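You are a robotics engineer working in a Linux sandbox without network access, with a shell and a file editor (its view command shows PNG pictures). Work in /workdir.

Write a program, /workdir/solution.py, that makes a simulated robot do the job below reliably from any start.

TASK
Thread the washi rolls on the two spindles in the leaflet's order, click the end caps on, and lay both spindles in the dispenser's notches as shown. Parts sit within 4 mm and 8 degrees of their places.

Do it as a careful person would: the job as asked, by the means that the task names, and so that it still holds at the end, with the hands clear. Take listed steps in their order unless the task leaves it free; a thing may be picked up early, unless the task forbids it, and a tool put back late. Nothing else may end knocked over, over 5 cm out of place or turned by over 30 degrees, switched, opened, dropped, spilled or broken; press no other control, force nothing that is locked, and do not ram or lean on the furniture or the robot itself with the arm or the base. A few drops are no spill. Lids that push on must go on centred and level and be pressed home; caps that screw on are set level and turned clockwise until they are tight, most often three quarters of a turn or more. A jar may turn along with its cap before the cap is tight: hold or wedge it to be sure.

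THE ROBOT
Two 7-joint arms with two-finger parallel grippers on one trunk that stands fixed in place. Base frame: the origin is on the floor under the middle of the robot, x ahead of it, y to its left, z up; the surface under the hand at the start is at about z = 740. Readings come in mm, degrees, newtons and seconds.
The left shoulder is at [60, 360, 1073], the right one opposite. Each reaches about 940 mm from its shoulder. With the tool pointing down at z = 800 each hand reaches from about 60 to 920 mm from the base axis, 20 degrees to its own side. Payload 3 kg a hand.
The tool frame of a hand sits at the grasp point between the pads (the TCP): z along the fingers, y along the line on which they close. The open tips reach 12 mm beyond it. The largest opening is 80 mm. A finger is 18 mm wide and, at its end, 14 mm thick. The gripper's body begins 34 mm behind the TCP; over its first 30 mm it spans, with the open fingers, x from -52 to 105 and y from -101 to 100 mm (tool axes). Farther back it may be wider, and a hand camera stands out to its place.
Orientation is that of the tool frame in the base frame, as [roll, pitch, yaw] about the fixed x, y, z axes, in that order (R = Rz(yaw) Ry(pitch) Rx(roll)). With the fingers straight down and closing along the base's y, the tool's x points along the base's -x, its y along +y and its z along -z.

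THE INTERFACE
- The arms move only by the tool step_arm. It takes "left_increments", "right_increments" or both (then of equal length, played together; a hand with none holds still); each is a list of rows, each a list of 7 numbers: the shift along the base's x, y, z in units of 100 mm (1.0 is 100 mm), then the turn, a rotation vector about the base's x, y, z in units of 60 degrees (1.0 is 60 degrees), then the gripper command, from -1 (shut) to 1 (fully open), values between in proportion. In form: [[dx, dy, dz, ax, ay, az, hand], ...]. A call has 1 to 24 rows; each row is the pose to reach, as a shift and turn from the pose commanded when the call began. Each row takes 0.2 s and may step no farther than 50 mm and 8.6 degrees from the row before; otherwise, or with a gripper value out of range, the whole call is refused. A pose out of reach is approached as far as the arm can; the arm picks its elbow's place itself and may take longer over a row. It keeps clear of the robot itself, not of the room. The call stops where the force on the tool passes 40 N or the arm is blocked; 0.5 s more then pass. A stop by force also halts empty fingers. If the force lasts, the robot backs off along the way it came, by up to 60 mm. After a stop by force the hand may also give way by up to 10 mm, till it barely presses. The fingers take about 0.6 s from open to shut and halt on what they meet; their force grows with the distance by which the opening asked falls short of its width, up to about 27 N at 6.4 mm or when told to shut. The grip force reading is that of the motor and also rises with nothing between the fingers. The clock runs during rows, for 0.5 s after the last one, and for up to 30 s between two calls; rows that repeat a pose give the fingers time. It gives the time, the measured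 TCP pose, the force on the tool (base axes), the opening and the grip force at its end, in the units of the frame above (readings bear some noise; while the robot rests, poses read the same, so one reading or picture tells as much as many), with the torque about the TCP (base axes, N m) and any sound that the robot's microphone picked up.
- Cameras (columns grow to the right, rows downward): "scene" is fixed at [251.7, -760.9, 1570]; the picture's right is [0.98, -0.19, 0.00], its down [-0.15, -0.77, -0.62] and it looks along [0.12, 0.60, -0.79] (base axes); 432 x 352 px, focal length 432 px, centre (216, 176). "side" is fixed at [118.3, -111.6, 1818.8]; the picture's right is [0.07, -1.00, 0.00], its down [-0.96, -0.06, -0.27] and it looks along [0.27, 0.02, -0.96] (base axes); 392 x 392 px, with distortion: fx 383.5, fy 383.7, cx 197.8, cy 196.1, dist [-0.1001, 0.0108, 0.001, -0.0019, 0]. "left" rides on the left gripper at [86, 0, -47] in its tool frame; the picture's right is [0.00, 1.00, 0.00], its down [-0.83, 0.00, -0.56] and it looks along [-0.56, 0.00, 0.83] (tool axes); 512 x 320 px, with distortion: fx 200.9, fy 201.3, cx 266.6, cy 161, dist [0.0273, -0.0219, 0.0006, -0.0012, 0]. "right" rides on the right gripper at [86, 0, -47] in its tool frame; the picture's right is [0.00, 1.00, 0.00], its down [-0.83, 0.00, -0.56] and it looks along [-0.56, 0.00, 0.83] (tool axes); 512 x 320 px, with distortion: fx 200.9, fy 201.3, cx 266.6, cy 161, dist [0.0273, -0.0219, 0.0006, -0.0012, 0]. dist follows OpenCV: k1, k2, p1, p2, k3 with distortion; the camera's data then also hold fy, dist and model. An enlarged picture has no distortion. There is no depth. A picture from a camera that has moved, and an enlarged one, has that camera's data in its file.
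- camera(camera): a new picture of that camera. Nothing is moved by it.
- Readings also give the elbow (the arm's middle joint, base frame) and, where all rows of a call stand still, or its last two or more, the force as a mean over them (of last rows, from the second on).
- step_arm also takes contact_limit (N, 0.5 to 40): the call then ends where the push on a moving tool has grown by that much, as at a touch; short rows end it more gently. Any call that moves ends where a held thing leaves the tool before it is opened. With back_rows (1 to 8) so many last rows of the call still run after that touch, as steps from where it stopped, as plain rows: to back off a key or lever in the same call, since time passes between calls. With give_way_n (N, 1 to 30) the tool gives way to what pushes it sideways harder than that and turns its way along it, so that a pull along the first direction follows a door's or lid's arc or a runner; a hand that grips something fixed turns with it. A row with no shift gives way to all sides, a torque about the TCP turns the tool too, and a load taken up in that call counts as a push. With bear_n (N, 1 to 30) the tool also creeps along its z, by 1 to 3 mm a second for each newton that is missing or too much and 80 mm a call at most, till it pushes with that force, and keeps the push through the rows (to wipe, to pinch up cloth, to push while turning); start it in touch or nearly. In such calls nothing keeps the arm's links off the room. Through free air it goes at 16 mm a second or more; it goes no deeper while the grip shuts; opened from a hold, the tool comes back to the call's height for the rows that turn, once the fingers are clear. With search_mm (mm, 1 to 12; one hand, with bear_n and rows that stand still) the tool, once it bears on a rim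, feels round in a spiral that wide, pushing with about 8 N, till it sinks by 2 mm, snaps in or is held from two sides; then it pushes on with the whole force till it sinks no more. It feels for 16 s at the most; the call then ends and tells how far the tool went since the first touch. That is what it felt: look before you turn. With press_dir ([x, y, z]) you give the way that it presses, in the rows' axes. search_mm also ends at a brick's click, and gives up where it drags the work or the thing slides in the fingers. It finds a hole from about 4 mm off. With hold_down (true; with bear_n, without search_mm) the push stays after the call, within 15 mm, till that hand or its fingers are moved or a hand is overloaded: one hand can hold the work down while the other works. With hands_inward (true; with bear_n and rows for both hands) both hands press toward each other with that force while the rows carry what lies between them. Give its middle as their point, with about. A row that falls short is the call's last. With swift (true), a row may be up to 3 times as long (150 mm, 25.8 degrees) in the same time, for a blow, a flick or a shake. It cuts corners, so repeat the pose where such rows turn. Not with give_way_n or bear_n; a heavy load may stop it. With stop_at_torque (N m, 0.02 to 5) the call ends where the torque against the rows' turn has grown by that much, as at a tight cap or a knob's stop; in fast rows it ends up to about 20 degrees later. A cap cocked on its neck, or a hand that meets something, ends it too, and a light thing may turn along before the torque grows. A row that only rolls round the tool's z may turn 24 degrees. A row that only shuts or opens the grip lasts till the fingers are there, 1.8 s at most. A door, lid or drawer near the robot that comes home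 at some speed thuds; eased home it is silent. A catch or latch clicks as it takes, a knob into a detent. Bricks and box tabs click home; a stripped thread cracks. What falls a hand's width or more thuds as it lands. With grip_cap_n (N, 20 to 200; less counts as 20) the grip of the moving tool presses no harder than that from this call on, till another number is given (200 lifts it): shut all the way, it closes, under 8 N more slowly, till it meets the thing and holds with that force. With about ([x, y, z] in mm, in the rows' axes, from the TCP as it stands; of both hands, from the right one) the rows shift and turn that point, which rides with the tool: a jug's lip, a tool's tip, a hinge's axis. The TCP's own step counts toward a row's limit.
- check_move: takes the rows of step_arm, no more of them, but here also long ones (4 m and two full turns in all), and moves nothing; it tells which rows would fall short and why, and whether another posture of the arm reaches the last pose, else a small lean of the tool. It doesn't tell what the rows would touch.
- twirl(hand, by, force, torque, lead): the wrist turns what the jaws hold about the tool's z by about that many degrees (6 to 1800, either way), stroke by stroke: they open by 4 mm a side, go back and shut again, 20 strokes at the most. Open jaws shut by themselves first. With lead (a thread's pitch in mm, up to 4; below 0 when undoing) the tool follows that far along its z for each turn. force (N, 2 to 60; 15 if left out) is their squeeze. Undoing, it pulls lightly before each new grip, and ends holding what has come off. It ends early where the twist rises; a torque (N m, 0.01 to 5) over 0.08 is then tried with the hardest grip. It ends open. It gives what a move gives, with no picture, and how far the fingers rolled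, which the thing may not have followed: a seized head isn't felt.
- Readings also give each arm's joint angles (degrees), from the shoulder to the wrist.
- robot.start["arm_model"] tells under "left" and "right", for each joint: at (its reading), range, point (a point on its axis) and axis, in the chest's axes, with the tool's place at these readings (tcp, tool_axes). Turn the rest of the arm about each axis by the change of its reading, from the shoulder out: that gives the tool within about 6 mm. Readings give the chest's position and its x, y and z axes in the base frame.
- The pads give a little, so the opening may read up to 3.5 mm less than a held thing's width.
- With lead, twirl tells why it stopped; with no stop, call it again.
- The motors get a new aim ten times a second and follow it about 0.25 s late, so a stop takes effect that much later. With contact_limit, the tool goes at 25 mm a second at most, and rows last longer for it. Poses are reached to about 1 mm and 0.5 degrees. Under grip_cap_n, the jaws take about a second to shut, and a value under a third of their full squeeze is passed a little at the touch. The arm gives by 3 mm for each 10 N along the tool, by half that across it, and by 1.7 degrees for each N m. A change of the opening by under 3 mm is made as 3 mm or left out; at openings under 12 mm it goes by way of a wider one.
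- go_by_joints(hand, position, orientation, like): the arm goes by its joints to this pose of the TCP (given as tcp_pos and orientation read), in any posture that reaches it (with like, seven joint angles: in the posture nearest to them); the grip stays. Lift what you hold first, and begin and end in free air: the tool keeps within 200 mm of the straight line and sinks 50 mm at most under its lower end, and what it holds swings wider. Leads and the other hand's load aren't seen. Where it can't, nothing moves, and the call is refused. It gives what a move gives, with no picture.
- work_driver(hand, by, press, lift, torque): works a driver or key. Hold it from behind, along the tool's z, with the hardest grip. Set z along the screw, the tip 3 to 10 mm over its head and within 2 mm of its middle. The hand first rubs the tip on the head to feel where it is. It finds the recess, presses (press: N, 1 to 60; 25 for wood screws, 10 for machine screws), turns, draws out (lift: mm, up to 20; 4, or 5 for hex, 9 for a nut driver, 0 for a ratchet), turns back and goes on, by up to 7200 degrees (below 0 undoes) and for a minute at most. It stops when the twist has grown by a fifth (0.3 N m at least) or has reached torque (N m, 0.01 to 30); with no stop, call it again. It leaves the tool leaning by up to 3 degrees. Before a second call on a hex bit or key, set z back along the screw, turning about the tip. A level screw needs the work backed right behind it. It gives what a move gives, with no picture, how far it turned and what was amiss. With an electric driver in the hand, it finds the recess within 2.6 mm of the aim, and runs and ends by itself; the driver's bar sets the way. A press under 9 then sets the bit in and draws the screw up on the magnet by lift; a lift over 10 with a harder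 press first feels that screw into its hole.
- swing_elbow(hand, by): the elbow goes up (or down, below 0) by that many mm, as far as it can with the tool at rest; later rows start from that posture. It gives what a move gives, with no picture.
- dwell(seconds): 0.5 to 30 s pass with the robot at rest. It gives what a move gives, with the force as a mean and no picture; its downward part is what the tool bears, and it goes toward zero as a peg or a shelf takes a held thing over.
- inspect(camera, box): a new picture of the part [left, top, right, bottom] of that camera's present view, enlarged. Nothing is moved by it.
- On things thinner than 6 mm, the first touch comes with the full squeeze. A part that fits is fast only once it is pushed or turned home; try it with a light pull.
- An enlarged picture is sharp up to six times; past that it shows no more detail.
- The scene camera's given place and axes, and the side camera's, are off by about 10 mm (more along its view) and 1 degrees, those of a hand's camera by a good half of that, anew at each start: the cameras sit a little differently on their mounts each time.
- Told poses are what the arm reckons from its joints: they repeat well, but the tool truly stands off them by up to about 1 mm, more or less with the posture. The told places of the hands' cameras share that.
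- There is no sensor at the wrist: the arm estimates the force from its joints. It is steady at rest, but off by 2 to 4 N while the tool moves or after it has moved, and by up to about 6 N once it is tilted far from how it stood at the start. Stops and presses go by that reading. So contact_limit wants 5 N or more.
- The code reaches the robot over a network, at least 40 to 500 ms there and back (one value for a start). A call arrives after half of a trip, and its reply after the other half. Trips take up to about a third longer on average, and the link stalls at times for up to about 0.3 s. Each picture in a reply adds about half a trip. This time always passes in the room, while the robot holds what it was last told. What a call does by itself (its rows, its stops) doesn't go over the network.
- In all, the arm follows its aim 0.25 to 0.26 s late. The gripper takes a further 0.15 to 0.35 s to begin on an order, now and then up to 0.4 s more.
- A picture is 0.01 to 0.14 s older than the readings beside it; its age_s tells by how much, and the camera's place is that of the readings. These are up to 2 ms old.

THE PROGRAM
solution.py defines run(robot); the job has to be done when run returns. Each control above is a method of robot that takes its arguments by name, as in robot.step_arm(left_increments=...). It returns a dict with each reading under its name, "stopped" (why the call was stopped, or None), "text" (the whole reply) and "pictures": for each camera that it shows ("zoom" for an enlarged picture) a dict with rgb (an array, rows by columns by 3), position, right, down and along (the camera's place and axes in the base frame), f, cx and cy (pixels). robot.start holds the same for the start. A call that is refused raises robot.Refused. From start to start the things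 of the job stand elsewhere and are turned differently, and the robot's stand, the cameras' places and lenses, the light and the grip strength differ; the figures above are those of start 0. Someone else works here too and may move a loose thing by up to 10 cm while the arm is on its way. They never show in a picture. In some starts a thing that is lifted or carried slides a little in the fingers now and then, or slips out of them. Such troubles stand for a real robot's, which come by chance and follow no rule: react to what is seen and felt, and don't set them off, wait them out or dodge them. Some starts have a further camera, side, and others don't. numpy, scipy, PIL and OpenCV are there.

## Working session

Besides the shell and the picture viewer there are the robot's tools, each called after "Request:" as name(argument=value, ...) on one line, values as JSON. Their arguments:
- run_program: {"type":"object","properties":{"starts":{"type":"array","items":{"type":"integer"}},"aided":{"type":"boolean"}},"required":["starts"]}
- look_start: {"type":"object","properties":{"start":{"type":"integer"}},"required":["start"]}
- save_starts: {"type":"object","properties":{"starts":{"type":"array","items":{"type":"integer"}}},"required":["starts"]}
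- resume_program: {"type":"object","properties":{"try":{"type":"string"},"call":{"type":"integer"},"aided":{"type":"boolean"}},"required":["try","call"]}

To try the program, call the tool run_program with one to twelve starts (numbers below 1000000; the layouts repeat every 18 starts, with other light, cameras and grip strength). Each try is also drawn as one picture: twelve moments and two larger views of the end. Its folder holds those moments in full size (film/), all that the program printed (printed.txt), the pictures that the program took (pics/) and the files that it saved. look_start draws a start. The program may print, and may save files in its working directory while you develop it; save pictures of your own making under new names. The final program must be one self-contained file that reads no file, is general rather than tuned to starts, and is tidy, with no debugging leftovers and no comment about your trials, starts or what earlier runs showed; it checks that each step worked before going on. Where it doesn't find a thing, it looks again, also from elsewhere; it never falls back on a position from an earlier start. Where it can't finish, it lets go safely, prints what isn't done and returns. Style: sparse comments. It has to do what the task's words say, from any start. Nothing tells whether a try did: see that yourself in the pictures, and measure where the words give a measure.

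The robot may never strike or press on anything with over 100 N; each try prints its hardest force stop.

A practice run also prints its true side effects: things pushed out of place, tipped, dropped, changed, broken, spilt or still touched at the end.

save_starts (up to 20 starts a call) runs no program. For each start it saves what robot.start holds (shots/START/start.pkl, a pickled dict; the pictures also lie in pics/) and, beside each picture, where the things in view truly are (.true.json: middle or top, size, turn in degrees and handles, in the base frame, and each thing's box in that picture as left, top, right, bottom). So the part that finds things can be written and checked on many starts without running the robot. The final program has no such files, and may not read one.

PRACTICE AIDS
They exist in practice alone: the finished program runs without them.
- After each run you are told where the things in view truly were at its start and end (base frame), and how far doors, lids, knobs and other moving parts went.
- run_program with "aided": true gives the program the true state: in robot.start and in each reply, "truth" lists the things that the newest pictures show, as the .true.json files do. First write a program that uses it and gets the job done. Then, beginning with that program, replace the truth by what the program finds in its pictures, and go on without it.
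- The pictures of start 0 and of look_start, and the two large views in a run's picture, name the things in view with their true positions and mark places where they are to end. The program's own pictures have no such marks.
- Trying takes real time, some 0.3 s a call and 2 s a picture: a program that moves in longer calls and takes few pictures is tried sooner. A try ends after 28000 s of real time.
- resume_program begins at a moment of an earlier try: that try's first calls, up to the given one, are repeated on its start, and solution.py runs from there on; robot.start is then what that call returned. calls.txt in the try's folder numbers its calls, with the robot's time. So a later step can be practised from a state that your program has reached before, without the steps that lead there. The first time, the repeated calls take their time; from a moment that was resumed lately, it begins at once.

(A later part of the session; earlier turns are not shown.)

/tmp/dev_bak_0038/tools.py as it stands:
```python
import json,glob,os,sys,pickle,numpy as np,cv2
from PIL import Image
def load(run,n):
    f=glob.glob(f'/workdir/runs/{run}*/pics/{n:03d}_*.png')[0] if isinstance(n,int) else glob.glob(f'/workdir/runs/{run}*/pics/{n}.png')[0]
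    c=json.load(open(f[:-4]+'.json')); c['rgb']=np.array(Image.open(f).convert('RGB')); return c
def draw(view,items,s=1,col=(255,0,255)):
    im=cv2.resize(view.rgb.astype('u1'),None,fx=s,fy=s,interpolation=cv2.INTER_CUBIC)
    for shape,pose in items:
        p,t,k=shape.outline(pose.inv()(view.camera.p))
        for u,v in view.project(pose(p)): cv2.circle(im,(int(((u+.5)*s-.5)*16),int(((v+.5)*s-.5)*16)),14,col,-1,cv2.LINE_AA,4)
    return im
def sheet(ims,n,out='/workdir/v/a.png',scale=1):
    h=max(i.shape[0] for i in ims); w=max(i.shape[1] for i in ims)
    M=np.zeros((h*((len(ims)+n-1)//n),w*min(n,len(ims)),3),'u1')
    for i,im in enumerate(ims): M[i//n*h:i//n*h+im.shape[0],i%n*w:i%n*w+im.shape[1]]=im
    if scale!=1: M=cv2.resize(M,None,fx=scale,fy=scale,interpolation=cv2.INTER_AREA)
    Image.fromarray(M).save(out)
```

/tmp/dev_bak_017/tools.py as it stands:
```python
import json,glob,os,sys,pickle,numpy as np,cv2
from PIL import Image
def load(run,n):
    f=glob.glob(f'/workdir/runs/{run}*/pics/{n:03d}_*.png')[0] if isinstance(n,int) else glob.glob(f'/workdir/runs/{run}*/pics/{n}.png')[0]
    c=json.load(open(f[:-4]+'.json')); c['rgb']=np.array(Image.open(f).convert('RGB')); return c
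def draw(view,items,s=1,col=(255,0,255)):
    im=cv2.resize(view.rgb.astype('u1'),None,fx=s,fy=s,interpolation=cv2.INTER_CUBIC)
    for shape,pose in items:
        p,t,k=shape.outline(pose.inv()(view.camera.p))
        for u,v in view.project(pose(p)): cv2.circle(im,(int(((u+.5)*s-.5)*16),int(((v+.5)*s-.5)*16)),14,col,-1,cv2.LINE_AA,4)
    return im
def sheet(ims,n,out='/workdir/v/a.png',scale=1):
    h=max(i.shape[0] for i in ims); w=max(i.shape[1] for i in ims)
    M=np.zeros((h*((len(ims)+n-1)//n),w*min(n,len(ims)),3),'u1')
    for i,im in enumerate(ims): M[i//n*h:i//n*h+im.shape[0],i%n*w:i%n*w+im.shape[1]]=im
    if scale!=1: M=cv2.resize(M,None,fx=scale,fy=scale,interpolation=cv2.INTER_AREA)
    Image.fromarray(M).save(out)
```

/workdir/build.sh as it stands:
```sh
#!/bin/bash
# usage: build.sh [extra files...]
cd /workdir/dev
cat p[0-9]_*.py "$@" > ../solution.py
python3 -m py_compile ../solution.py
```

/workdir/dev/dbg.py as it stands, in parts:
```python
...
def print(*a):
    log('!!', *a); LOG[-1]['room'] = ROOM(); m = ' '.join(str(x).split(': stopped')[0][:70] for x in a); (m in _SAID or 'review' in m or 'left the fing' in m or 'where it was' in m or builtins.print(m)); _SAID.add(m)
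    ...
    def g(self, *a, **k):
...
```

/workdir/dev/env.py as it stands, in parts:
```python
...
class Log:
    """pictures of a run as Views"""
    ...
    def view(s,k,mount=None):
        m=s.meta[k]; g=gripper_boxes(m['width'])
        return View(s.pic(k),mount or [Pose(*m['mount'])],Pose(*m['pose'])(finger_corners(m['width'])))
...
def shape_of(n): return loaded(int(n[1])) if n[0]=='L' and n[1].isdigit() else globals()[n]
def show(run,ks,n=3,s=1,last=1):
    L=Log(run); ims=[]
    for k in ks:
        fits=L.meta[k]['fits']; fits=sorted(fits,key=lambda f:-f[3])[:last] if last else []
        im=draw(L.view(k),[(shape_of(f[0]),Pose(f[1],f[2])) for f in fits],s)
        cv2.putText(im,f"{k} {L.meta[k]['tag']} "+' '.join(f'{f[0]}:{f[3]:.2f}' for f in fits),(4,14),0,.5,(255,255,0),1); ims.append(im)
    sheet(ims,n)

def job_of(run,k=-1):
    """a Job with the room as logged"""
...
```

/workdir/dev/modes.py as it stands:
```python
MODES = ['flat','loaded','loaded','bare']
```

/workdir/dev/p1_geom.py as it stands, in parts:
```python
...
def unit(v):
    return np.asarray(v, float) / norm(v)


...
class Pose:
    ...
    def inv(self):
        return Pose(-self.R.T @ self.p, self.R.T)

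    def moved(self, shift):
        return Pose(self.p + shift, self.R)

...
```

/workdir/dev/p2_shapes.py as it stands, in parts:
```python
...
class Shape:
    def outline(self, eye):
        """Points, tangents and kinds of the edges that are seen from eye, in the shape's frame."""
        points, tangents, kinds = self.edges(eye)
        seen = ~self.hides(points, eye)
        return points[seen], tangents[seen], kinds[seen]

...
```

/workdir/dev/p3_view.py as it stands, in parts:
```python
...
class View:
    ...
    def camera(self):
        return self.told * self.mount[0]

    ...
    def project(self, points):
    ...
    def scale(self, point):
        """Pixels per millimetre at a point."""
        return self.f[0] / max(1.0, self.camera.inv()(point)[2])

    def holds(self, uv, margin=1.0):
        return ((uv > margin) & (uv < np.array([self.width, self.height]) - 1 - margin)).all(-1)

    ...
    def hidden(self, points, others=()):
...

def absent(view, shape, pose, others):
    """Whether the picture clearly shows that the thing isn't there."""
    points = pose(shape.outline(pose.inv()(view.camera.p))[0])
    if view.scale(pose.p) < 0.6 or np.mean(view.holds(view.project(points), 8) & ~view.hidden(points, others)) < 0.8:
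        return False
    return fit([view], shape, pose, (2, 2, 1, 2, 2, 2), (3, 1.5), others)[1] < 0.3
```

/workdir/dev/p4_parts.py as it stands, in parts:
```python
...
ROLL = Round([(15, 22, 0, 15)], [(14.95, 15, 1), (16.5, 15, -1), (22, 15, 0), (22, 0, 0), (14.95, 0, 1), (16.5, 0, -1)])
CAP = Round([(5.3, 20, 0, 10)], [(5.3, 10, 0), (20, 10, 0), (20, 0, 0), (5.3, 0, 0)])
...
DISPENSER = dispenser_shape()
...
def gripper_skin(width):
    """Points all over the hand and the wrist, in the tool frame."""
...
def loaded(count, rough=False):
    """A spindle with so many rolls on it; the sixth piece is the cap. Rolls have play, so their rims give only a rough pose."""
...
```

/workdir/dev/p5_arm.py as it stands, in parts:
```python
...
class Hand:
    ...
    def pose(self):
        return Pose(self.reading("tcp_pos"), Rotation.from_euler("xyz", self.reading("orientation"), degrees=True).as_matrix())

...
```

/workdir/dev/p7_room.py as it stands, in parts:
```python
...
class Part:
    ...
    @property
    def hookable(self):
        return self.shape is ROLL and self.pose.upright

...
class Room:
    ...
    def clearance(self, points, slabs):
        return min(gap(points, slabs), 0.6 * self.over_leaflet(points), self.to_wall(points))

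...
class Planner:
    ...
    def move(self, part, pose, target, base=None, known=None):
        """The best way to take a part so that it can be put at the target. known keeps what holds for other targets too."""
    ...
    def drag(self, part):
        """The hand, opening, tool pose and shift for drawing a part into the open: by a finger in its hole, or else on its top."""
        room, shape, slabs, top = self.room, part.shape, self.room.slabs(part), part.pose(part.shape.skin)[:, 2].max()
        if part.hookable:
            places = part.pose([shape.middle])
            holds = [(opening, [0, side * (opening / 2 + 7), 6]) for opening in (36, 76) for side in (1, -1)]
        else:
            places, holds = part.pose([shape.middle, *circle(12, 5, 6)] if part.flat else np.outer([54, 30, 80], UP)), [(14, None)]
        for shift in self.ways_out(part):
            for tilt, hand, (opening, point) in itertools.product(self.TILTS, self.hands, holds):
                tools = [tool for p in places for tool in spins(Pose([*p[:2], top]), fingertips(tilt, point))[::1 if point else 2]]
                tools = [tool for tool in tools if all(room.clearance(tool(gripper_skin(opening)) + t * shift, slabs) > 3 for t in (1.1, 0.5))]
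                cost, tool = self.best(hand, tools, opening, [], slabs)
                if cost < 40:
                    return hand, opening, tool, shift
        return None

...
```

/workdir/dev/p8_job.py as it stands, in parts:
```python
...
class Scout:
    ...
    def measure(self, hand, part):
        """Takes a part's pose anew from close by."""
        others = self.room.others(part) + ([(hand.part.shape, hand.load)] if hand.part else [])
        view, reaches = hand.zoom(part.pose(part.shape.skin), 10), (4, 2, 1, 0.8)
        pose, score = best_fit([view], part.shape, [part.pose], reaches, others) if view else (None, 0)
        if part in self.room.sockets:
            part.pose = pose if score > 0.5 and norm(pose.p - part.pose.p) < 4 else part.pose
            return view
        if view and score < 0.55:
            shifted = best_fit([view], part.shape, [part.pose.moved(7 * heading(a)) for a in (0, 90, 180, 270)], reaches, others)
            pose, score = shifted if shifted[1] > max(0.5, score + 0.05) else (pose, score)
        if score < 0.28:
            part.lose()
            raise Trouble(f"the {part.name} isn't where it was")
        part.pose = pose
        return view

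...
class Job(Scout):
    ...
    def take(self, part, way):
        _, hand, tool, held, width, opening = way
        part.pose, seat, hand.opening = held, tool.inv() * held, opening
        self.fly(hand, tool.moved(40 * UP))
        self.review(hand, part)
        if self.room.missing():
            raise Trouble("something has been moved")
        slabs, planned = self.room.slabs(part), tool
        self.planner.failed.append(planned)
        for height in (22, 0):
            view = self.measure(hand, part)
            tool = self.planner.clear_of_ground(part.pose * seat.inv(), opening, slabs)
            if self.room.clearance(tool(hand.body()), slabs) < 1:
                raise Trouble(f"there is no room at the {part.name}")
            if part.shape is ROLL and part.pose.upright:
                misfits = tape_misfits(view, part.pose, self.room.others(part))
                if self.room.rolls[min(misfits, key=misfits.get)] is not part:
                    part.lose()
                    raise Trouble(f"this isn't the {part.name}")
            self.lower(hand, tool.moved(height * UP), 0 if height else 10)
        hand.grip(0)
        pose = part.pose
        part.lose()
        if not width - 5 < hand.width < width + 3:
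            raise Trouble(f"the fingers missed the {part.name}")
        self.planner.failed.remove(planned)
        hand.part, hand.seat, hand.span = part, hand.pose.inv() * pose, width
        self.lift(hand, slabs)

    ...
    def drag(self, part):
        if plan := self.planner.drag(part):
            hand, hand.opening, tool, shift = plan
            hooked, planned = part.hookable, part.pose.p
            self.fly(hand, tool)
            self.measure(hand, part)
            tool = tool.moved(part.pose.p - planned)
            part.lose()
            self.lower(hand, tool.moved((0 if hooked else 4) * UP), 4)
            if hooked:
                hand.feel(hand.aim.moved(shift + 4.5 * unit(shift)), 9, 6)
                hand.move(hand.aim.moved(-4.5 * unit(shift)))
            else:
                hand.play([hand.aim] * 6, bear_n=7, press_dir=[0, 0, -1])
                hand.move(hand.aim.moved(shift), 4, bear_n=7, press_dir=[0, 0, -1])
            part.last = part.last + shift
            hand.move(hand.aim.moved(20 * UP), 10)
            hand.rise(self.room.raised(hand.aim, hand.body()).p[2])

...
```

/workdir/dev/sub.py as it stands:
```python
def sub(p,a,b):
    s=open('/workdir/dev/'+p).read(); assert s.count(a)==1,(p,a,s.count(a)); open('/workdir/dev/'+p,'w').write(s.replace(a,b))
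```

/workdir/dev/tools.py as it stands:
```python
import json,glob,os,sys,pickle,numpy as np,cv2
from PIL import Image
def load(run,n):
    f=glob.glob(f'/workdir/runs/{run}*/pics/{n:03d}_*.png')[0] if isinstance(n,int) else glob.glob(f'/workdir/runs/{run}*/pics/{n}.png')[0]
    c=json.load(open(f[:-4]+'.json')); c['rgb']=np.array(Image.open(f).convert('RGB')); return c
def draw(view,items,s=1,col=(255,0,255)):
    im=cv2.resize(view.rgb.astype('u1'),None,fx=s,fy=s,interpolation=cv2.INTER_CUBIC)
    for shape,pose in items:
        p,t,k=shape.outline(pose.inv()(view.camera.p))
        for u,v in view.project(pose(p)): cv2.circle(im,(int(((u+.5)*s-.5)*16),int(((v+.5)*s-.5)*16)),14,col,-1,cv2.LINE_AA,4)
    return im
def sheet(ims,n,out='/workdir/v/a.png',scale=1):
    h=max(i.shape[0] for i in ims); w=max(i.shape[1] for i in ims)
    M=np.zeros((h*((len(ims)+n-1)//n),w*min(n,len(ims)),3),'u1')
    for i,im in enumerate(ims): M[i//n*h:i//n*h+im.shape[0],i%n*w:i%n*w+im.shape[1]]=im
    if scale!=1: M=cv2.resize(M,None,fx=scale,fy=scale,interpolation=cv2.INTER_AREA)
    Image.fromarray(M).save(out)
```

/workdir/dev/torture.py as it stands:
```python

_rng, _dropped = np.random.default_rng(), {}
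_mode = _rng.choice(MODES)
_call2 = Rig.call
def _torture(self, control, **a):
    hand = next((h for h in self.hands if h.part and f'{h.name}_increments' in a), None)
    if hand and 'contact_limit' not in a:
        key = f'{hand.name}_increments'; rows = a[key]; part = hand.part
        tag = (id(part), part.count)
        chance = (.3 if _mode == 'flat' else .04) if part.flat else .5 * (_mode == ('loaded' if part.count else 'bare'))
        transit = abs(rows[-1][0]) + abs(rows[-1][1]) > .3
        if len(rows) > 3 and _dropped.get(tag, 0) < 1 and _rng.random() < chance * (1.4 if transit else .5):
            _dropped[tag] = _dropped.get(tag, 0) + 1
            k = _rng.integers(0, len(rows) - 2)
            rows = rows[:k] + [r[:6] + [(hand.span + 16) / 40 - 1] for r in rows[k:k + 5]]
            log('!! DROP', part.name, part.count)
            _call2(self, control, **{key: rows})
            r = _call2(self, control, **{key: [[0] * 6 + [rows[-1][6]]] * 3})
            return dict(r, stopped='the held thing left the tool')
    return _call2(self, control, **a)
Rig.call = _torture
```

Request:
run_program(starts=[1809,1800,1812,1803])

```text
start 1809: the program ran to its end; ended at 634 s after 342 calls; force stops 0; side effects: none; picture: runs/018_start1809/film.png
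truly, at the start (base frame, mm): washi tape dispenser middle [568.0, -30.0, 790.0], turned -90.0 degrees; wooden spindle middle [536.0, 126.0, 807.0], turned -18.0 degrees; red washi roll middle [677.0, 308.0, 756.0], turned -16.0 degrees; orange washi roll middle [491.0, -254.0, 756.0], turned 89.0 degrees; yellow washi roll middle [599.0, 212.0, 756.0], turned 25.0 degrees; green washi roll middle [396.0, 199.0, 756.0], turned -172.0 degrees; teal washi roll middle [625.0, 88.0, 756.0], turned -118.0 degrees; wooden spindle middle [470.0, -184.0, 807.0], turned -35.0 degrees; blue washi roll middle [685.0, -126.0, 756.0], turned 14.0 degrees; purple washi roll middle [400.0, 68.0, 756.0], turned 132.0 degrees; pink washi roll middle [441.0, -352.0, 756.0], turned 141.0 degrees; brown washi roll middle [602.0, -311.0, 756.0], turned 119.0 degrees; black washi roll middle [418.0, -70.0, 756.0], turned -42.0 degrees; white end cap middle [546.0, 385.0, 754.0], turned -166.0 degrees; white end cap middle [582.0, -455.0, 752.0], turned 175.0 degrees; washi dispenser project board middle [551.0, -30.0, 750.0], turned -90.0 degrees
truly, at the end (base frame, mm): washi tape dispenser middle [594.0, -34.0, 790.0], turned -94.0 degrees; wooden spindle middle [536.0, 126.0, 807.0], turned -18.0 degrees; red washi roll middle [677.0, 308.0, 756.0], turned -16.0 degrees; orange washi roll middle [553.0, -230.0, 756.0], turned 167.0 degrees; yellow washi roll middle [599.0, 212.0, 756.0], turned 25.0 degrees; green washi roll middle [396.0, 199.0, 756.0], turned -172.0 degrees; teal washi roll middle [625.0, 87.0, 756.0], turned -118.0 degrees; wooden spindle middle [470.0, -184.0, 807.0], turned -35.0 degrees; blue washi roll middle [685.0, -126.0, 756.0], turned 14.0 degrees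; purple washi roll middle [400.0, 68.0, 756.0], turned 132.0 degrees; pink washi roll middle [441.0, -352.0, 756.0], turned 141.0 degrees; brown washi roll middle [554.0, -350.0, 756.0], turned 161.0 degrees; black washi roll middle [587.0, -150.0, 756.0], turned 154.0 degrees; white end cap middle [551.0, 330.0, 754.0], turned 150.0 degrees; white end cap middle [657.0, -270.0, 754.0], turned 174.0 degrees; yellow stamped t-shirt middle [640.0, -733.0, 770.0], its own corners (two of the hem, then the upper outer ends) [[605.0, -722.0, 742.0], [614.0, -664.0, 742.0], [596.0, -701.0, 763.0], [674.0, -733.0, 741.0]], the middle of its top edge [673.0, -670.0, 742.0], 21% lying open
orange roll at [ 22.6 -41.2  14.7] [-0.  0.  1.]
the orange roll is out of reach
orange roll at [-0.7 -1.9 14.6] [0. 0. 1.]
  out
cap at [-23.5 -44.9  14.1] [-0.  0.  1.]
the cap is out of reach
cap at [-1.1 -9.2 14.5] [ 0. -0.  1.]
cap at [-1.2 -9.3 14.5] [ 0. -0.  1.]
  out
brown roll at [-19.9 -38.8  14.5] [-0. -0.  1.]
the brown roll is out of reach
brown roll at [-5.   3.1 14.3] [ 0. -0.  1.]
  out
cap at [  0.1 -29.4  14.4] [ 0. -0.  1.]
cap at [-1.3 -6.7 14.4] [-0. -0.  1.]
  out
black roll at [23.1 51.1 14.5] [ 0. -0.  1.]
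  out
wall 553 cpu 80 pics 123

start 1800: the program ran to its end; ended at 529 s after 299 calls; force stops 1, the hardest at 40 N; side effects: none; picture: runs/018_start1800/film.png
truly, at the start (base frame, mm): washi tape dispenser middle [513.0, -87.0, 790.0], turned 77.0 degrees; wooden spindle middle [471.0, 221.0, 807.0], turned -151.0 degrees; red washi roll middle [572.0, 28.0, 756.0], turned -89.0 degrees; orange washi roll middle [597.0, -285.0, 756.0], turned 57.0 degrees; yellow washi roll middle [592.0, 235.0, 756.0], turned -49.0 degrees; green washi roll middle [309.0, 263.0, 756.0], turned 110.0 degrees; teal washi roll middle [544.0, 131.0, 756.0], turned -161.0 degrees; wooden spindle middle [518.0, -402.0, 807.0], turned 41.0 degrees; blue washi roll middle [336.0, -131.0, 756.0], turned -47.0 degrees; purple washi roll middle [327.0, 160.0, 756.0], turned 95.0 degrees; pink washi roll middle [430.0, -441.0, 756.0], turned -153.0 degrees; brown washi roll middle [615.0, -356.0, 754.0], turned 19.0 degrees; black washi roll middle [520.0, -498.0, 756.0], turned 159.0 degrees; white end cap middle [382.0, 262.0, 754.0], turned -34.0 degrees; white end cap middle [316.0, -370.0, 754.0], turned -67.0 degrees; washi dispenser leaflet middle [758.0, -200.0, 873.0], turned -90.0 degrees
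truly, at the end (base frame, mm): washi tape dispenser middle [506.0, -84.0, 790.0], turned 74.0 degrees; wooden spindle middle [471.0, 221.0, 807.0], turned -151.0 degrees; red washi roll middle [572.0, 28.0, 756.0], turned -89.0 degrees; orange washi roll middle [486.0, -280.0, 756.0], turned 166.0 degrees; yellow washi roll middle [592.0, 235.0, 756.0], turned -49.0 degrees; green washi roll middle [309.0, 263.0, 756.0], turned 110.0 degrees; teal washi roll middle [544.0, 131.0, 756.0], turned -161.0 degrees; wooden spindle middle [518.0, -402.0, 807.0], turned 41.0 degrees; blue washi roll middle [336.0, -131.0, 756.0], turned -47.0 degrees; purple washi roll middle [327.0, 160.0, 756.0], turned 95.0 degrees; pink washi roll middle [430.0, -441.0, 756.0], turned -153.0 degrees; brown washi roll middle [357.0, -57.0, 756.0], turned 44.0 degrees; black washi roll middle [523.0, -200.0, 756.0], turned -134.0 degrees; white end cap middle [453.0, 120.0, 754.0], turned -78.0 degrees; white end cap middle [383.0, -319.0, 754.0], turned -32.0 degrees; yellow stamped t-shirt middle [539.0, -783.0, 770.0], its own corners (two of the hem, then the upper outer ends) [[504.0, -772.0, 742.0], [514.0, -714.0, 742.0], [495.0, -751.0, 763.0], [574.0, -783.0, 741.0]], the middle of its top edge [572.0, -720.0, 742.0], 21% lying open
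orange roll at [ 22.2 -42.5  16.3] [-0. -0.  1.]
the orange roll is out of reach
orange roll at [-1.  -5.  16.3] [-0. -0.  1.]
  out
cap at [-21.  -43.1  15.9] [-0. -0.  1.]
the cap is out of reach
cap at [-0.7 -8.2 15.8] [-0. -0.  1.]
  out
brown roll at [ -5.9 159.8   2.3] [ 0. -0.  1.]
cap at [ -0.9 -29.7  15.8] [-0. -0.  1.]
cap at [-1.1 -7.7 15.8] [-0. -0.  1.]
  out
black roll at [22.8 49.  15.7] [-0. -0.  1.]
this isn't the black roll
black roll at [-106.7  -35.7    2.4] [0. 0. 1.]
wall 486 cpu 84 pics 108

start 1812: the program ran to its end; ended at 640 s after 332 calls; force stops 0; side effects: none; picture: runs/018_start1812/film.png
truly, at the start (base frame, mm): washi tape dispenser middle [509.0, 41.0, 790.0], turned -91.0 degrees; wooden spindle middle [382.0, 355.0, 807.0], turned 97.0 degrees; red washi roll middle [474.0, 252.0, 756.0], turned 40.0 degrees; orange washi roll middle [508.0, -114.0, 756.0], turned -175.0 degrees; yellow washi roll middle [352.0, 287.0, 756.0], turned -68.0 degrees; green washi roll middle [584.0, 434.0, 756.0], turned 159.0 degrees; teal washi roll middle [349.0, 55.0, 756.0], turned 93.0 degrees; wooden spindle middle [488.0, -370.0, 807.0], turned 100.0 degrees; blue washi roll middle [357.0, -299.0, 756.0], turned -174.0 degrees; purple washi roll middle [569.0, 142.0, 756.0], turned -83.0 degrees; pink washi roll middle [368.0, -229.0, 756.0], turned 174.0 degrees; brown washi roll middle [447.0, -249.0, 756.0], turned -85.0 degrees; black washi roll middle [366.0, -148.0, 756.0], turned 124.0 degrees; white end cap middle [444.0, 357.0, 754.0], turned 7.0 degrees; white end cap middle [627.0, -326.0, 754.0], turned -174.0 degrees; washi dispenser leaflet middle [777.0, 134.0, 873.0], turned -91.0 degrees
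truly, at the end (base frame, mm): washi tape dispenser middle [510.0, 41.0, 790.0], turned -91.0 degrees; wooden spindle middle [382.0, 355.0, 807.0], turned 97.0 degrees; red washi roll middle [474.0, 252.0, 756.0], turned 40.0 degrees; orange washi roll middle [526.0, -160.0, 756.0], turned 177.0 degrees; yellow washi roll middle [352.0, 287.0, 756.0], turned -68.0 degrees; green washi roll middle [584.0, 434.0, 756.0], turned 159.0 degrees; teal washi roll middle [349.0, 55.0, 756.0], turned 93.0 degrees; wooden spindle middle [488.0, -370.0, 807.0], turned 100.0 degrees; blue washi roll middle [357.0, -299.0, 756.0], turned -174.0 degrees; purple washi roll middle [569.0, 142.0, 756.0], turned -83.0 degrees; pink washi roll middle [369.0, -229.0, 756.0], turned 174.0 degrees; brown washi roll middle [601.0, 279.0, 756.0], turned 19.0 degrees; black washi roll middle [558.0, -280.0, 756.0], turned 61.0 degrees; white end cap middle [497.0, 361.0, 754.0], turned 85.0 degrees; white end cap middle [595.0, -138.0, 754.0], turned -160.0 degrees; yellow stamped t-shirt middle [590.0, -683.0, 770.0], its own corners (two of the hem, then the upper outer ends) [[555.0, -672.0, 742.0], [564.0, -614.0, 742.0], [546.0, -651.0, 763.0], [624.0, -683.0, 741.0]], the middle of its top edge [623.0, -620.0, 742.0], 21% lying open
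orange roll at [ 22.1 -41.3  14. ] [-0. -0.  1.]
the orange roll is out of reach
orange roll at [-0.6 -4.4 13.2] [0. 0. 1.]
  out
cap at [-22.8 -45.1  13.5] [-0.  0.  1.]
the cap is out of reach
cap at [ -2.5 -10.9  13.5] [0. 0. 1.]
  out
something has been moved
brown roll at [-19.4 -39.4  13.4] [-0.  0.  1.]
the brown roll is out of reach
brown roll at [  0.2 -22.3  13.5] [ 0. -0.  1.]
  out
cap at [  0.7 -30.6  13.3] [0. 0. 1.]
cap at [ 1.1  7.  13.3] [-0.  0.  1.]
cap at [ 1.4  6.9 13.3] [-0.  0.  1.]
cap at [177.3  89.3  -0.2] [-0. -0.  1.]
black roll at [21.6 50.  14.3] [0. 0. 1.]
  out
wall 555 cpu 90 pics 118

start 1803: the program ran to its end; ended at 623 s after 369 calls; force stops 0; side effects: none; picture: runs/018_start1803/film.png
truly, at the start (base frame, mm): washi tape dispenser middle [683.0, -52.0, 790.0], turned 26.0 degrees; wooden spindle middle [456.0, 134.0, 807.0], turned 55.0 degrees; red washi roll middle [523.0, 309.0, 756.0], turned 118.0 degrees; orange washi roll middle [763.0, -351.0, 756.0], turned 54.0 degrees; yellow washi roll middle [468.0, 10.0, 756.0], turned -5.0 degrees; green washi roll middle [616.0, 144.0, 756.0], turned -134.0 degrees; teal washi roll middle [540.0, 136.0, 756.0], turned -144.0 degrees; wooden spindle middle [489.0, -162.0, 807.0], turned -33.0 degrees; blue washi roll middle [676.0, -461.0, 756.0], turned -169.0 degrees; purple washi roll middle [550.0, 11.0, 756.0], turned 49.0 degrees; pink washi roll middle [721.0, -262.0, 756.0], turned 1.0 degrees; brown washi roll middle [483.0, -87.0, 756.0], turned -177.0 degrees; black washi roll middle [497.0, -240.0, 756.0], turned 41.0 degrees; white end cap middle [709.0, 115.0, 754.0], turned 106.0 degrees; white end cap middle [631.0, -238.0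, 754.0], turned -104.0 degrees; washi dispenser project board middle [595.0, -62.0, 750.0], turned -88.0 degrees
truly, at the end (base frame, mm): washi tape dispenser middle [683.0, -52.0, 790.0], turned 26.0 degrees; wooden spindle middle [456.0, 134.0, 807.0], turned 55.0 degrees; red washi roll middle [523.0, 309.0, 756.0], turned 118.0 degrees; orange washi roll middle [604.0, -342.0, 756.0], turned -30.0 degrees; yellow washi roll middle [468.0, 10.0, 756.0], turned -5.0 degrees; green washi roll middle [616.0, 144.0, 756.0], turned -134.0 degrees; teal washi roll middle [540.0, 136.0, 756.0], turned -144.0 degrees; wooden spindle middle [489.0, -162.0, 807.0], turned -33.0 degrees; blue washi roll middle [676.0, -461.0, 756.0], turned -169.0 degrees; purple washi roll middle [550.0, 11.0, 756.0], turned 49.0 degrees; pink washi roll middle [721.0, -262.0, 756.0], turned 1.0 degrees; brown washi roll middle [561.0, -105.0, 756.0], turned 171.0 degrees; black washi roll middle [626.0, 58.0, 756.0], turned 157.0 degrees; white end cap middle [619.0, 258.0, 754.0], turned -177.0 degrees; white end cap middle [636.0, -222.0, 754.0], turned -176.0 degrees; yellow stamped t-shirt middle [690.0, -783.0, 770.0], its own corners (two of the hem, then the upper outer ends) [[655.0, -772.0, 742.0], [664.0, -714.0, 742.0], [646.0, -751.0, 763.0], [724.0, -783.0, 741.0]], the middle of its top edge [723.0, -720.0, 742.0], 21% lying open
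orange roll at [ 21.9 -42.3  14.6] [-0. -0.  1.]
the orange roll is out of reach
orange roll at [-3.3 23.7 14.3] [0. 0. 1.]
orange roll at [-3.3 23.5 14.2] [ 0. -0.  1.]
orange roll at [-3.1 23.2 14.4] [-0.  0.  1.]
  out
cap at [-23.7 -44.4  14.5] [-0. -0.  1.]
the cap is out of reach
cap at [-3.3 -5.3 14.5] [-0. -0.  1.]
  out
brown roll at [-20.2 -39.5  14.7] [-0. -0.  1.]
the brown roll is out of reach
brown roll at [-1.   0.9 15.1] [-0.  0.  1.]
  out
cap at [  1.4 -30.8  14.5] [-0. -0.  1.]
cap at [-0.5 -7.1 14.6] [-0. -0.  1.]
  out
black roll at [20.5 49.4 14.8] [0. 0. 1.]
  out
wall 546 cpu 82 pics 135
```

```bash
cd /workdir/runs; for d in 018_start1809 018_start1800 018_start1812 018_start1803; do echo == $d; grep -n -E "^!!|force|DISPENSER.*s=0.[5-9]" $d/log.txt | grep -v find_wood | cut -c1-200; done
```

```text
== 018_start1809
150:!! review lost spindle [ 474.6 -172.5  749.2] pic46
179:!! DROP orange roll (22, -42)
199:!! the orange roll is out of reach
240:!! DROP cap (-22, -44)
260:!! the cap is out of reach
278:!! the cap isn't where it was
324:!! DROP brown roll (-20, -40)
344:!! the brown roll is out of reach
351:!! review lost dispenser [569.7 -30.5 748.5] pic88
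479:!! DROP cap (0, -30)
499:!! the cap is out of reach
538:!! DROP black roll (22, 50)
== 018_start1800
172:!! DROP orange roll (22, -42)
192:!! the orange roll is out of reach
231:!! DROP cap (-22, -44)
254:!! the cap is out of reach
297:!! DROP brown roll (-20, -40)
316:!! DROP cap (0, -30)
333:   #212 l t355 [526.5, -81.2, 785.1] [180, 0, 80] Fz0.7 w14.1 J[16, 45, 28, 103, -32, 39, -36] stopped in row 8 (left hand): the force on the tool passed its limit at 40 N (the readings are from a
336:!! the cap is out of reach
378:!! the black roll left the fingers
396:!! DROP black roll (22, 50)
440:!! this isn't the black roll
== 018_start1812
168:!! DROP orange roll (22, -42)
189:!! the orange roll is out of reach
227:!! DROP cap (-22, -44)
246:!! the cap is out of reach
277:!! review lost spindle [ 488.1 -362.   749. ] pic68
278:!! something has been moved
305:!! DROP brown roll (-20, -40)
325:!! the brown roll is out of reach
363:!! DROP cap (0, -30)
383:!! the cap is out of reach
399:!! the cap isn't where it was
441:!! the cap left the fingers
459:!! DROP black roll (22, 50)
== 018_start1803
205:!! DROP orange roll (22, -42)
227:!! the orange roll is out of reach
245:!! the orange roll isn't where it was
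265:!! the orange roll isn't where it was
311:!! DROP cap (-22, -44)
334:!! the cap is out of reach
373:!! DROP brown roll (-20, -40)
397:!! the brown roll is out of reach
440:!! DROP cap (0, -30)
462:!! the cap is out of reach
505:!! DROP black roll (22, 50)
```

```bash
cd /workdir/runs; c() { sed -n $2p $1/log.txt | grep -v "fit \(recover\|check\)" | cut -c1-215; echo; }; c 018_start1809 270,280; c 018_start1809 332,352; c 018_start1800 326,337; c 018_start1800 432,442; c 018_start1803 236,246; c 018_start1812 392,400;  c 018_start1812 425,442
```

```text
   #169 l t265 [560.2, -29.0, 896.0] [180, 10, 80] Fz0.4 w53.1 J[16, 27, 21, 112, -1, 38, -64]  
      fit measure pic73 CAP [561.  -29.2 762.8] ax[-0.2 -0.  57.3] d[ 0.6  0.1 -0.1] s=0.84
   #172 l t270 [560.7, -29.0, 803.2] [180, 10, 80] Fz0.1 w53.1 J[19, 37, 17, 111, -2, 28, -64]  
      fit measure pic74 CAP [560.8 -29.  762.8] ax[-0.2 -0.  57.3] d[-0.3  0.2 -0. ] s=0.15
      fit measure pic74 CAP [569.1 -28.7 762.8] ax[-0.2 -0.  57.3] d[ 1.   0.5 -0. ] s=0.02
      fit measure pic74 CAP [560.4 -21.5 762.8] ax[-0.2 -0.1 57.3] d[-0.7  0.7 -0. ] s=0.04
      fit measure pic74 CAP [554.1 -28.7 762.8] ax[-0.2 -0.  57.3] d[ 0.1  0.5 -0. ] s=0.05
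      fit measure pic74 CAP [561.2 -36.  762.8] ax[-0.2 -0.  57.3] d[ 0.2  0.2 -0. ] s=0.03
!! the cap isn't where it was
   #174 l t272 [560.8, -28.1, 803.0] [180, 10, 80] Fz0.1 w63.0 J[19, 37, 17, 111, -2, 28, -64]  
   #175 l t274 [560.8, -28.4, 896.8] [180, 10, 80] Fz1.1 w63.0 J[16, 27, 20, 112, 0, 38, -65]  

> shift brown roll
  < relay brown roll none cpu3.1
  < move brown roll cost inf cpu3.1
> make_room brown roll
  < move brown roll cost 30.6 left side 90 pitch -10 cpu3.5
   #215 l t372 [485.1, -3.1, 895.7] [180, 0, 80] Fz-1.0 w76.2 J[1, 21, 38, 124, -20, 39, -45]  
      fit measure pic86 ROLL [530.1 -10.6 762.9] ax[-0.1 -0.  57.3] d[-0.8 -0.  -0.1] s=0.87
   #217 l t378 [485.3, -3.1, 783.7] [-180, 0, 80] Fz0.2 w76.2 J[10, 35, 28, 122, -32, 30, -37]  
   #218 l t381 [557.4, -22.7, 784.1] [-180, 0, 80] Fz-1.0 w76.6 J[10, 43, 27, 106, -30, 37, -43]  
   #219 l t382 [553.7, -21.7, 784.0] [-180, 0, 80] Fz-0.8 w76.2 J[10, 42, 27, 107, -30, 37, -42]  
   #220 l t383 [552.9, -21.1, 803.9] [-180, 0, 80] Fz-0.1 w76.2 J[9, 40, 28, 108, -29, 38, -43]  
   #221 l t385 [552.9, -21.5, 895.6] [-180, 0, 80] Fz-0.4 w76.2 J[5, 30, 34, 109, -22, 46, -47]  
!! the brown roll is out of reach
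   #222 l t386 [552.9, -21.6, 895.7] [-180, 0, 80] Fz-0.5 w79.9 J[5, 30, 34, 109, -22, 46, -47]  
   #223 l t390 [610.9, 382.9, 1059.7] [180, 0, -180] Fz0.2 w79.9 J[-16, 1, 14, 118, 0, 60, -1]  
   #224g l t392 [611.1, 383.1, 1059.8] [180, 0, -180] Fz0.4 w79.9 J[-16, 1, 14, 118, 0, 60, -1]  
   #225 r t396 [596.0, -24.4, 989.1] [-180, -30, -125] Fz-1.9 w60.1 J[26, 39, 13, 71, -17, 99, -14]  
      fit review pic87 DISPENSER [569.4 -31.3 748.4] ax[ 0.4  0.8 57.3] d[-0.3 -0.8 -0. ] s=0.26
      fit review pic88 DISPENSER [567.9 -31.3 748.6] ax[ 1.4  0.5 57.3] d[-1.8 -0.9  0.1] s=0.18
!! review lost dispenser [569.7 -30.5 748.5] pic88
      fit identify pic89 ROLL [599.3 -30.  749.2] ax[ 0.1  0.4 57.3] d[-1.2  1.5  0.1] s=0.31

> make_room cap
  < move cap cost 35.5 left side 80 pitch -10 cpu3.2
   #207 r t342 [610.5, -544.6, 1059.3] [180, 0, -180] Fz-1.4 w56.6 J[-18, 6, 0, 112, 0, 61, -18]  
   #208 l t346 [547.2, -85.9, 893.4] [-180, 0, 80] Fz-1.2 w14.1 J[13, 36, 32, 100, -24, 51, -42]  
      fit measure pic80 CAP [541.4 -97.  761.9] ax[-0.2 -0.1 57.3] d[ 0.2 -0.8 -0.6] s=0.84
   #210 l t351 [548.3, -86.9, 788.0] [-180, 0, 80] Fz-1.0 w14.1 J[16, 47, 28, 98, -31, 42, -38]  
   #211 l t352 [548.7, -86.8, 785.1] [180, 0, 80] Fz6.8 w14.1 J[16, 48, 28, 98, -31, 41, -38]  
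   #212 l t355 [526.5, -81.2, 785.1] [180, 0, 80] Fz0.7 w14.1 J[16, 45, 28, 103, -32, 39, -36] stopped in row 8 (left hand): the force on the tool passed its limit at 40 N (the readings are from after the stop) 
   #213 l t356 [526.5, -80.9, 805.2] [180, 0, 80] Fz-0.6 w14.1 J[15, 42, 29, 104, -30, 41, -37]  
   #214 l t357 [526.6, -81.0, 895.3] [180, 0, 80] Fz-0.6 w14.1 J[12, 33, 34, 105, -24, 48, -40]  
!! the cap is out of reach
   #215 l t359 [526.7, -81.1, 895.2] [180, 0, 80] Fz-0.7 w24.1 J[12, 33, 34, 105, -24, 48, -40]  

      tape  black 0.07 purple 0.81 tape[44.3 44.3 42.2] core[194.3 187.7 164.8] at[ 523.3 -200.7  748.2]
   #290 l t512 [523.2, -200.8, 785.9] [180, 10, 80] Fz-2.3 w57.7 J[28, 54, 25, 86, -19, 38, -42]  
      fit measure pic105 ROLL [ 523.2 -201.   748.1] ax[-0.2 -0.3 57.3] d[-0.2 -0.3 -0.1] s=0.30
      fit measure pic105 ROLL [ 529.7 -202.1  748.3] ax[-0.1 -0.1 57.3] d[-0.6 -1.4  0.1] s=0.06
      fit measure pic105 ROLL [ 523.9 -193.8  748.2] ax[-0.1 -0.2 57.3] d[ 0.5 -0.1  0. ] s=0.07
      fit measure pic105 ROLL [ 518.8 -200.3  748.2] ax[-0.2 -0.3 57.3] d[ 2.5  0.4 -0. ] s=0.11
      fit measure pic105 ROLL [ 524.4 -208.1  748.2] ax[-0.2 -0.3 57.3] d[ 1.  -0.4 -0. ] s=0.05
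      tape  blue 0.31 teal 0.47 tape[81.9 62.4 30.6] core[104.3  70.1  32.3] at[ 523.2 -201.   748.1]
!! this isn't the black roll
   #292 l t514 [523.3, -200.7, 785.9] [180, 10, 80] Fz-2.3 w67.7 J[28, 54, 25, 86, -19, 38, -42]  
   #293 l t516 [523.5, -199.5, 895.4] [180, 10, 80] Fz-3.2 w67.7 J[25, 43, 29, 88, -16, 46, -43]  

   #150 r t182 [668.7, -33.8, 896.4] [180, 10, -150] Fz1.3 w57.2 J[18, 32, 10, 102, -8, 35, 3]  
      fit measure pic73 ROLL [669.8 -34.  763.3] ax[-0.3 -0.  57.3] d[ 0.9 -0.3  0.9] s=0.80
      tape  orange 0.01 yellow 0.31 tape[180.   99.2  33.8] core[185.4 168.5 147.9] at[669.8 -34.  763.3]
   #153 r t187 [669.4, -34.4, 803.0] [-180, 10, -150] Fz0.3 w57.2 J[20, 42, 7, 101, -10, 26, 4]  
      fit measure pic74 ROLL [669.8 -34.  763.3] ax[-0.3 -0.  57.3] d[0. 0. 0.] s=0.00
      fit measure pic74 ROLL [676.8 -34.  763.3] ax[-0.3 -0.  57.3] d[0. 0. 0.] s=0.00
      fit measure pic74 ROLL [669.8 -27.  763.3] ax[-0.3 -0.  57.3] d[0. 0. 0.] s=0.00
      fit measure pic74 ROLL [662.8 -34.  763.3] ax[-0.3 -0.  57.3] d[0. 0. 0.] s=0.00
      fit measure pic74 ROLL [669.8 -41.  763.3] ax[-0.3 -0.  57.3] d[0. 0. 0.] s=0.00
!! the orange roll isn't where it was
   #155 r t189 [669.4, -34.5, 803.3] [-180, 10, -150] Fz0.2 w67.3 J[20, 42, 7, 101, -10, 26, 4]  

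      fit measure pic96 CAP [516.8  39.1 763. ] ax[-0.1 -0.1 57.3] d[0.8 0.5 0.6] s=0.83
   #260 r t493 [517.2, 38.4, 803.3] [180, 10, -90] Fz1.1 w53.0 J[24, 33, 15, 118, -1, 22, -52]  
      fit measure pic97 CAP [516.8  39.1 763. ] ax[-0.1 -0.1 57.3] d[0. 0. 0.] s=0.00
      fit measure pic97 CAP [523.8  39.1 763. ] ax[-0.1 -0.1 57.3] d[0. 0. 0.] s=0.00
      fit measure pic97 CAP [516.8  46.1 763. ] ax[-0.1 -0.1 57.3] d[0. 0. 0.] s=0.00
      fit measure pic97 CAP [509.8  39.1 763. ] ax[-0.1 -0.1 57.3] d[0. 0. 0.] s=0.00
      fit measure pic97 CAP [516.8  32.1 763. ] ax[-0.1 -0.1 57.3] d[0. 0. 0.] s=0.00
!! the cap isn't where it was
   #262 r t495 [517.4, 38.2, 803.7] [180, 10, -90] Fz1.3 w63.2 J[24, 33, 15, 118, -1, 22, -52]  

   #282 l t547 [596.2, -81.4, 767.0] [-180, 10, 80] Fz1.7 w50.0 J[20, 50, 19, 94, -9, 33, -59]  
   #283 l t548 [595.8, -81.0, 786.8] [-180, 10, 80] Fz0.4 w50.0 J[20, 48, 20, 95, -9, 34, -59]  
   #284 l t550 [595.7, -80.8, 896.9] [-180, 10, 80] Fz0.8 w50.0 J[17, 36, 23, 97, -6, 43, -59]  
  < move cap cost 1.8 right side 160 pitch -0 cpu0.2
> take cap
   #285 l t554 [610.6, 455.1, 1059.5] [180, 0, -180] Fz0.5 w50.0 J[-6, 2, -3, 117, 0, 60, -9]  
   #286 r t558 [595.3, -80.6, 894.8] [-180, 0, 160] Fz0.6 w54.1 J[23, 22, 4, 115, -2, 42, 49]  
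      fit measure pic105 CAP [597.1 -81.8 749.1] ax[-0.2  0.1 57.3] d[ 1.5 -0.   0.3] s=0.92
   #289 r t564 [596.5, -81.8, 785.1] [-180, 0, 160] Fz2.0 w54.1 J[24, 35, 3, 113, -3, 30, 49]  
      fit measure pic106 CAP [596.7 -81.7 749.4] ax[-0.1 -0.1 57.3] d[-0.4  0.1  0.4] s=0.85
   #291 r t566 [596.5, -82.1, 764.3] [-180, 0, 160] Fz2.4 w54.1 J[24, 38, 2, 113, -4, 28, 49]  
   #292 r t568 [596.3, -81.5, 763.3] [180, 0, 161] Fz1.3 w38.4 J[24, 38, 2, 113, -3, 28, 49]  
   #293 r t570 [596.0, -81.6, 783.5] [180, 0, 161] Fz0.1 w38.4 J[24, 35, 3, 114, -3, 30, 49]  
> set_down right
   #294 r t572 [596.3, -82.0, 896.5] [180, 0, 161] Fz0.3 w38.4 J[23, 22, 4, 115, -2, 42, 48]  
   #295 r t573 [585.1, -189.7, 897.5] [180, 0, 176] Fz-0.4 w0.0 J[14, 15, 4, 127, -1, 37, 23] stopped in row 4 (right hand): the held thing left the tool {'heard': 'thud'}
!! the cap left the fingers
   #296 r t574 [585.2, -189.9, 897.6] [180, 0, 176] Fz-0.3 w9.9 J[14, 15, 3, 127, -1, 37, 23]  
```

```bash
cd /workdir/dev; PYTHONPATH=. python3 - <<'E'
from sub import sub
sub('p7_room.py','''                tools = [tool for tool in tools if all(room.clearance(tool(gripper_skin(opening)) + t * shift, slabs) > 3 for t in (1.1, 0.5))]
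''','''                sweep = np.linspace(shift + 5 * unit(shift), 0, 7)
                tools = [tool for tool in tools if all(room.clearance(tool(gripper_skin(opening)) + s, slabs) > 3 for s in sweep)]
''')
sub('p7_room.py','''    def hookable(self):''','''    def level_roll(self):''')
sub('p7_room.py','''if part.hookable:''','''if part.level_roll:''')
sub('p8_job.py','''part.hookable''','''part.level_roll''')
sub('p8_job.py','''            if part.shape is ROLL and part.pose.upright:''','''            if view and part.level_roll:''')
sub('p3_view.py','''def absent(view, shape, pose, others):
    """Whether the picture clearly shows that the thing isn't there."""
    points = pose(shape.outline(pose.inv()(view.camera.p))[0])
    if view.scale(pose.p) < 0.6 or np.mean(view.holds(view.project(points), 8) & ~view.hidden(points, others)) < 0.8:
''','''def in_sight(view, shape, pose, others):
    """The share of a thing's outline that the picture would show."""
    points = pose(shape.outline(pose.inv()(view.camera.p))[0])
    return np.mean(view.holds(view.project(points), 8) & ~view.hidden(points, others))


def absent(view, shape, pose, others):
    """Whether the picture clearly shows that the thing isn't there."""
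    if view.scale(pose.p) < 0.6 or in_sight(view, shape, pose, others) < 0.8:
''')
sub('p8_job.py','''        """Takes a part's pose anew from close by."""''','''        """Takes a part's pose anew from close by. Gives the picture, unless the part is hidden in it."""''')
sub('p8_job.py','''        if view and score < 0.55:
''','''        if view and score < 0.4 and in_sight(view, part.shape, part.pose, others) < 0.3:
            return None
        if view and score < 0.55:
''')
sub('p8_job.py','bear_n=7, press_dir=[0, 0, -1])\n                hand.move(hand.aim.moved(shift), 4, bear_n=7,','bear_n=6, press_dir=[0, 0, -1])\n                hand.move(hand.aim.moved(shift), 4, bear_n=6,')
E
cat > t_tmp.py <<'E'
from env import *
for run,k,sh,p in (('018_start1809',74,CAP,[561,-29.2,762.8]),('018_start1800',105,ROLL,[523.3,-200.7,748.2]),('018_start1803',74,ROLL,[669.8,-34,763.3])):
    job=job_of(run); L=Log(run); 
    rooms=[(i,m['room']) for i,m in enumerate(L.meta) if 'room' in m and i<=k]
    d=[Pose(*q[2]) for q in rooms[-1][1]['parts'] if q[0]=='dispenser'][0]
    print(run,in_sight(L.view(k),sh,Pose(p),[(DISPENSER,d)]))
L=Log('017_start1806')
print(in_sight(L.view(238),loaded(5),Pose([457.4,184.7,749.5]),[(CAP,Pose([458.9,184.2,883.2]))]))
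show('018_start1800',[104,105],2,1.2)
E
python3 t_tmp.py
```

```text
018_start1809 0.15384615384615385
018_start1800 0.5212121212121212
018_start1803 0.0
0.1888111888111888
```

View /workdir/v/a.png

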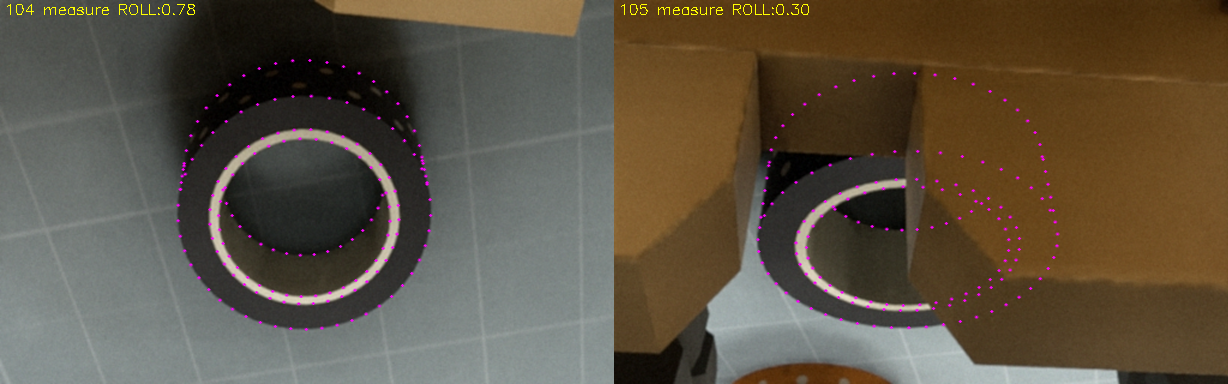

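```bash
cd /workdir/dev; cat > t_tmp.py <<'E'
from env import *
import collections
res=collections.defaultdict(list)
for run in ['016_start1018','016_start2027','016_start3036','016_start5054','016_start6063']:
    L=Log(run)
    for k,m in enumerate(L.meta):
        if m['tag']=='measure' and m['fits'] and L.meta[k-1]['tag']=='measure_load' and L.meta[k-1]['n']==m['n']-1:
            f=m['fits'][0]; g=max(L.meta[k-1]['fits'],key=lambda f:f[3])
            res[g[0],f[0][:1] if f[0][0]=='L' else f[0]].append((in_sight(L.view(k),shape_of(f[0]),Pose(f[1],f[2]),[(shape_of(g[0]),Pose(g[1],g[2]))]),f[3]))
for n in sorted(res): r=np.array(res[n]); print(n,len(r),'min',r.min(0),'med',np.median(r,0),'max',r.max(0))
E
python3 t_tmp.py
```

```text
('CAP', 'L') 20 min [0.49 0.4 ] med [0.74 0.61] max [1.   0.68]
('L6', 'DISPENSER') 30 min [0.45 0.61] med [0.67 0.77] max [0.78 0.86]
('ROLL', 'L') 80 min [0.53 0.45] med [0.74 0.66] max [1.   0.79]
('ROLL', 'SPINDLE') 20 min [0.69 0.54] med [0.81 0.75] max [0.98 0.81]
('SPINDLE', 'SOCKET') 20 min [0.45 0.28] med [0.77 0.58] max [1.   0.76]
```

```bash
cd /workdir/dev; PYTHONPATH=. python3 - <<'E'
from sub import sub
sub('p8_job.py','others) < 0.3:\n            return None','others) < 0.35:\n            return None')
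sub('p8_job.py','''            if view and part.level_roll:''','''            if height and view and part.level_roll:''')
E
cd ..; ./build.sh dbg.py modes.py torture.py
```

```text
(no output)
```

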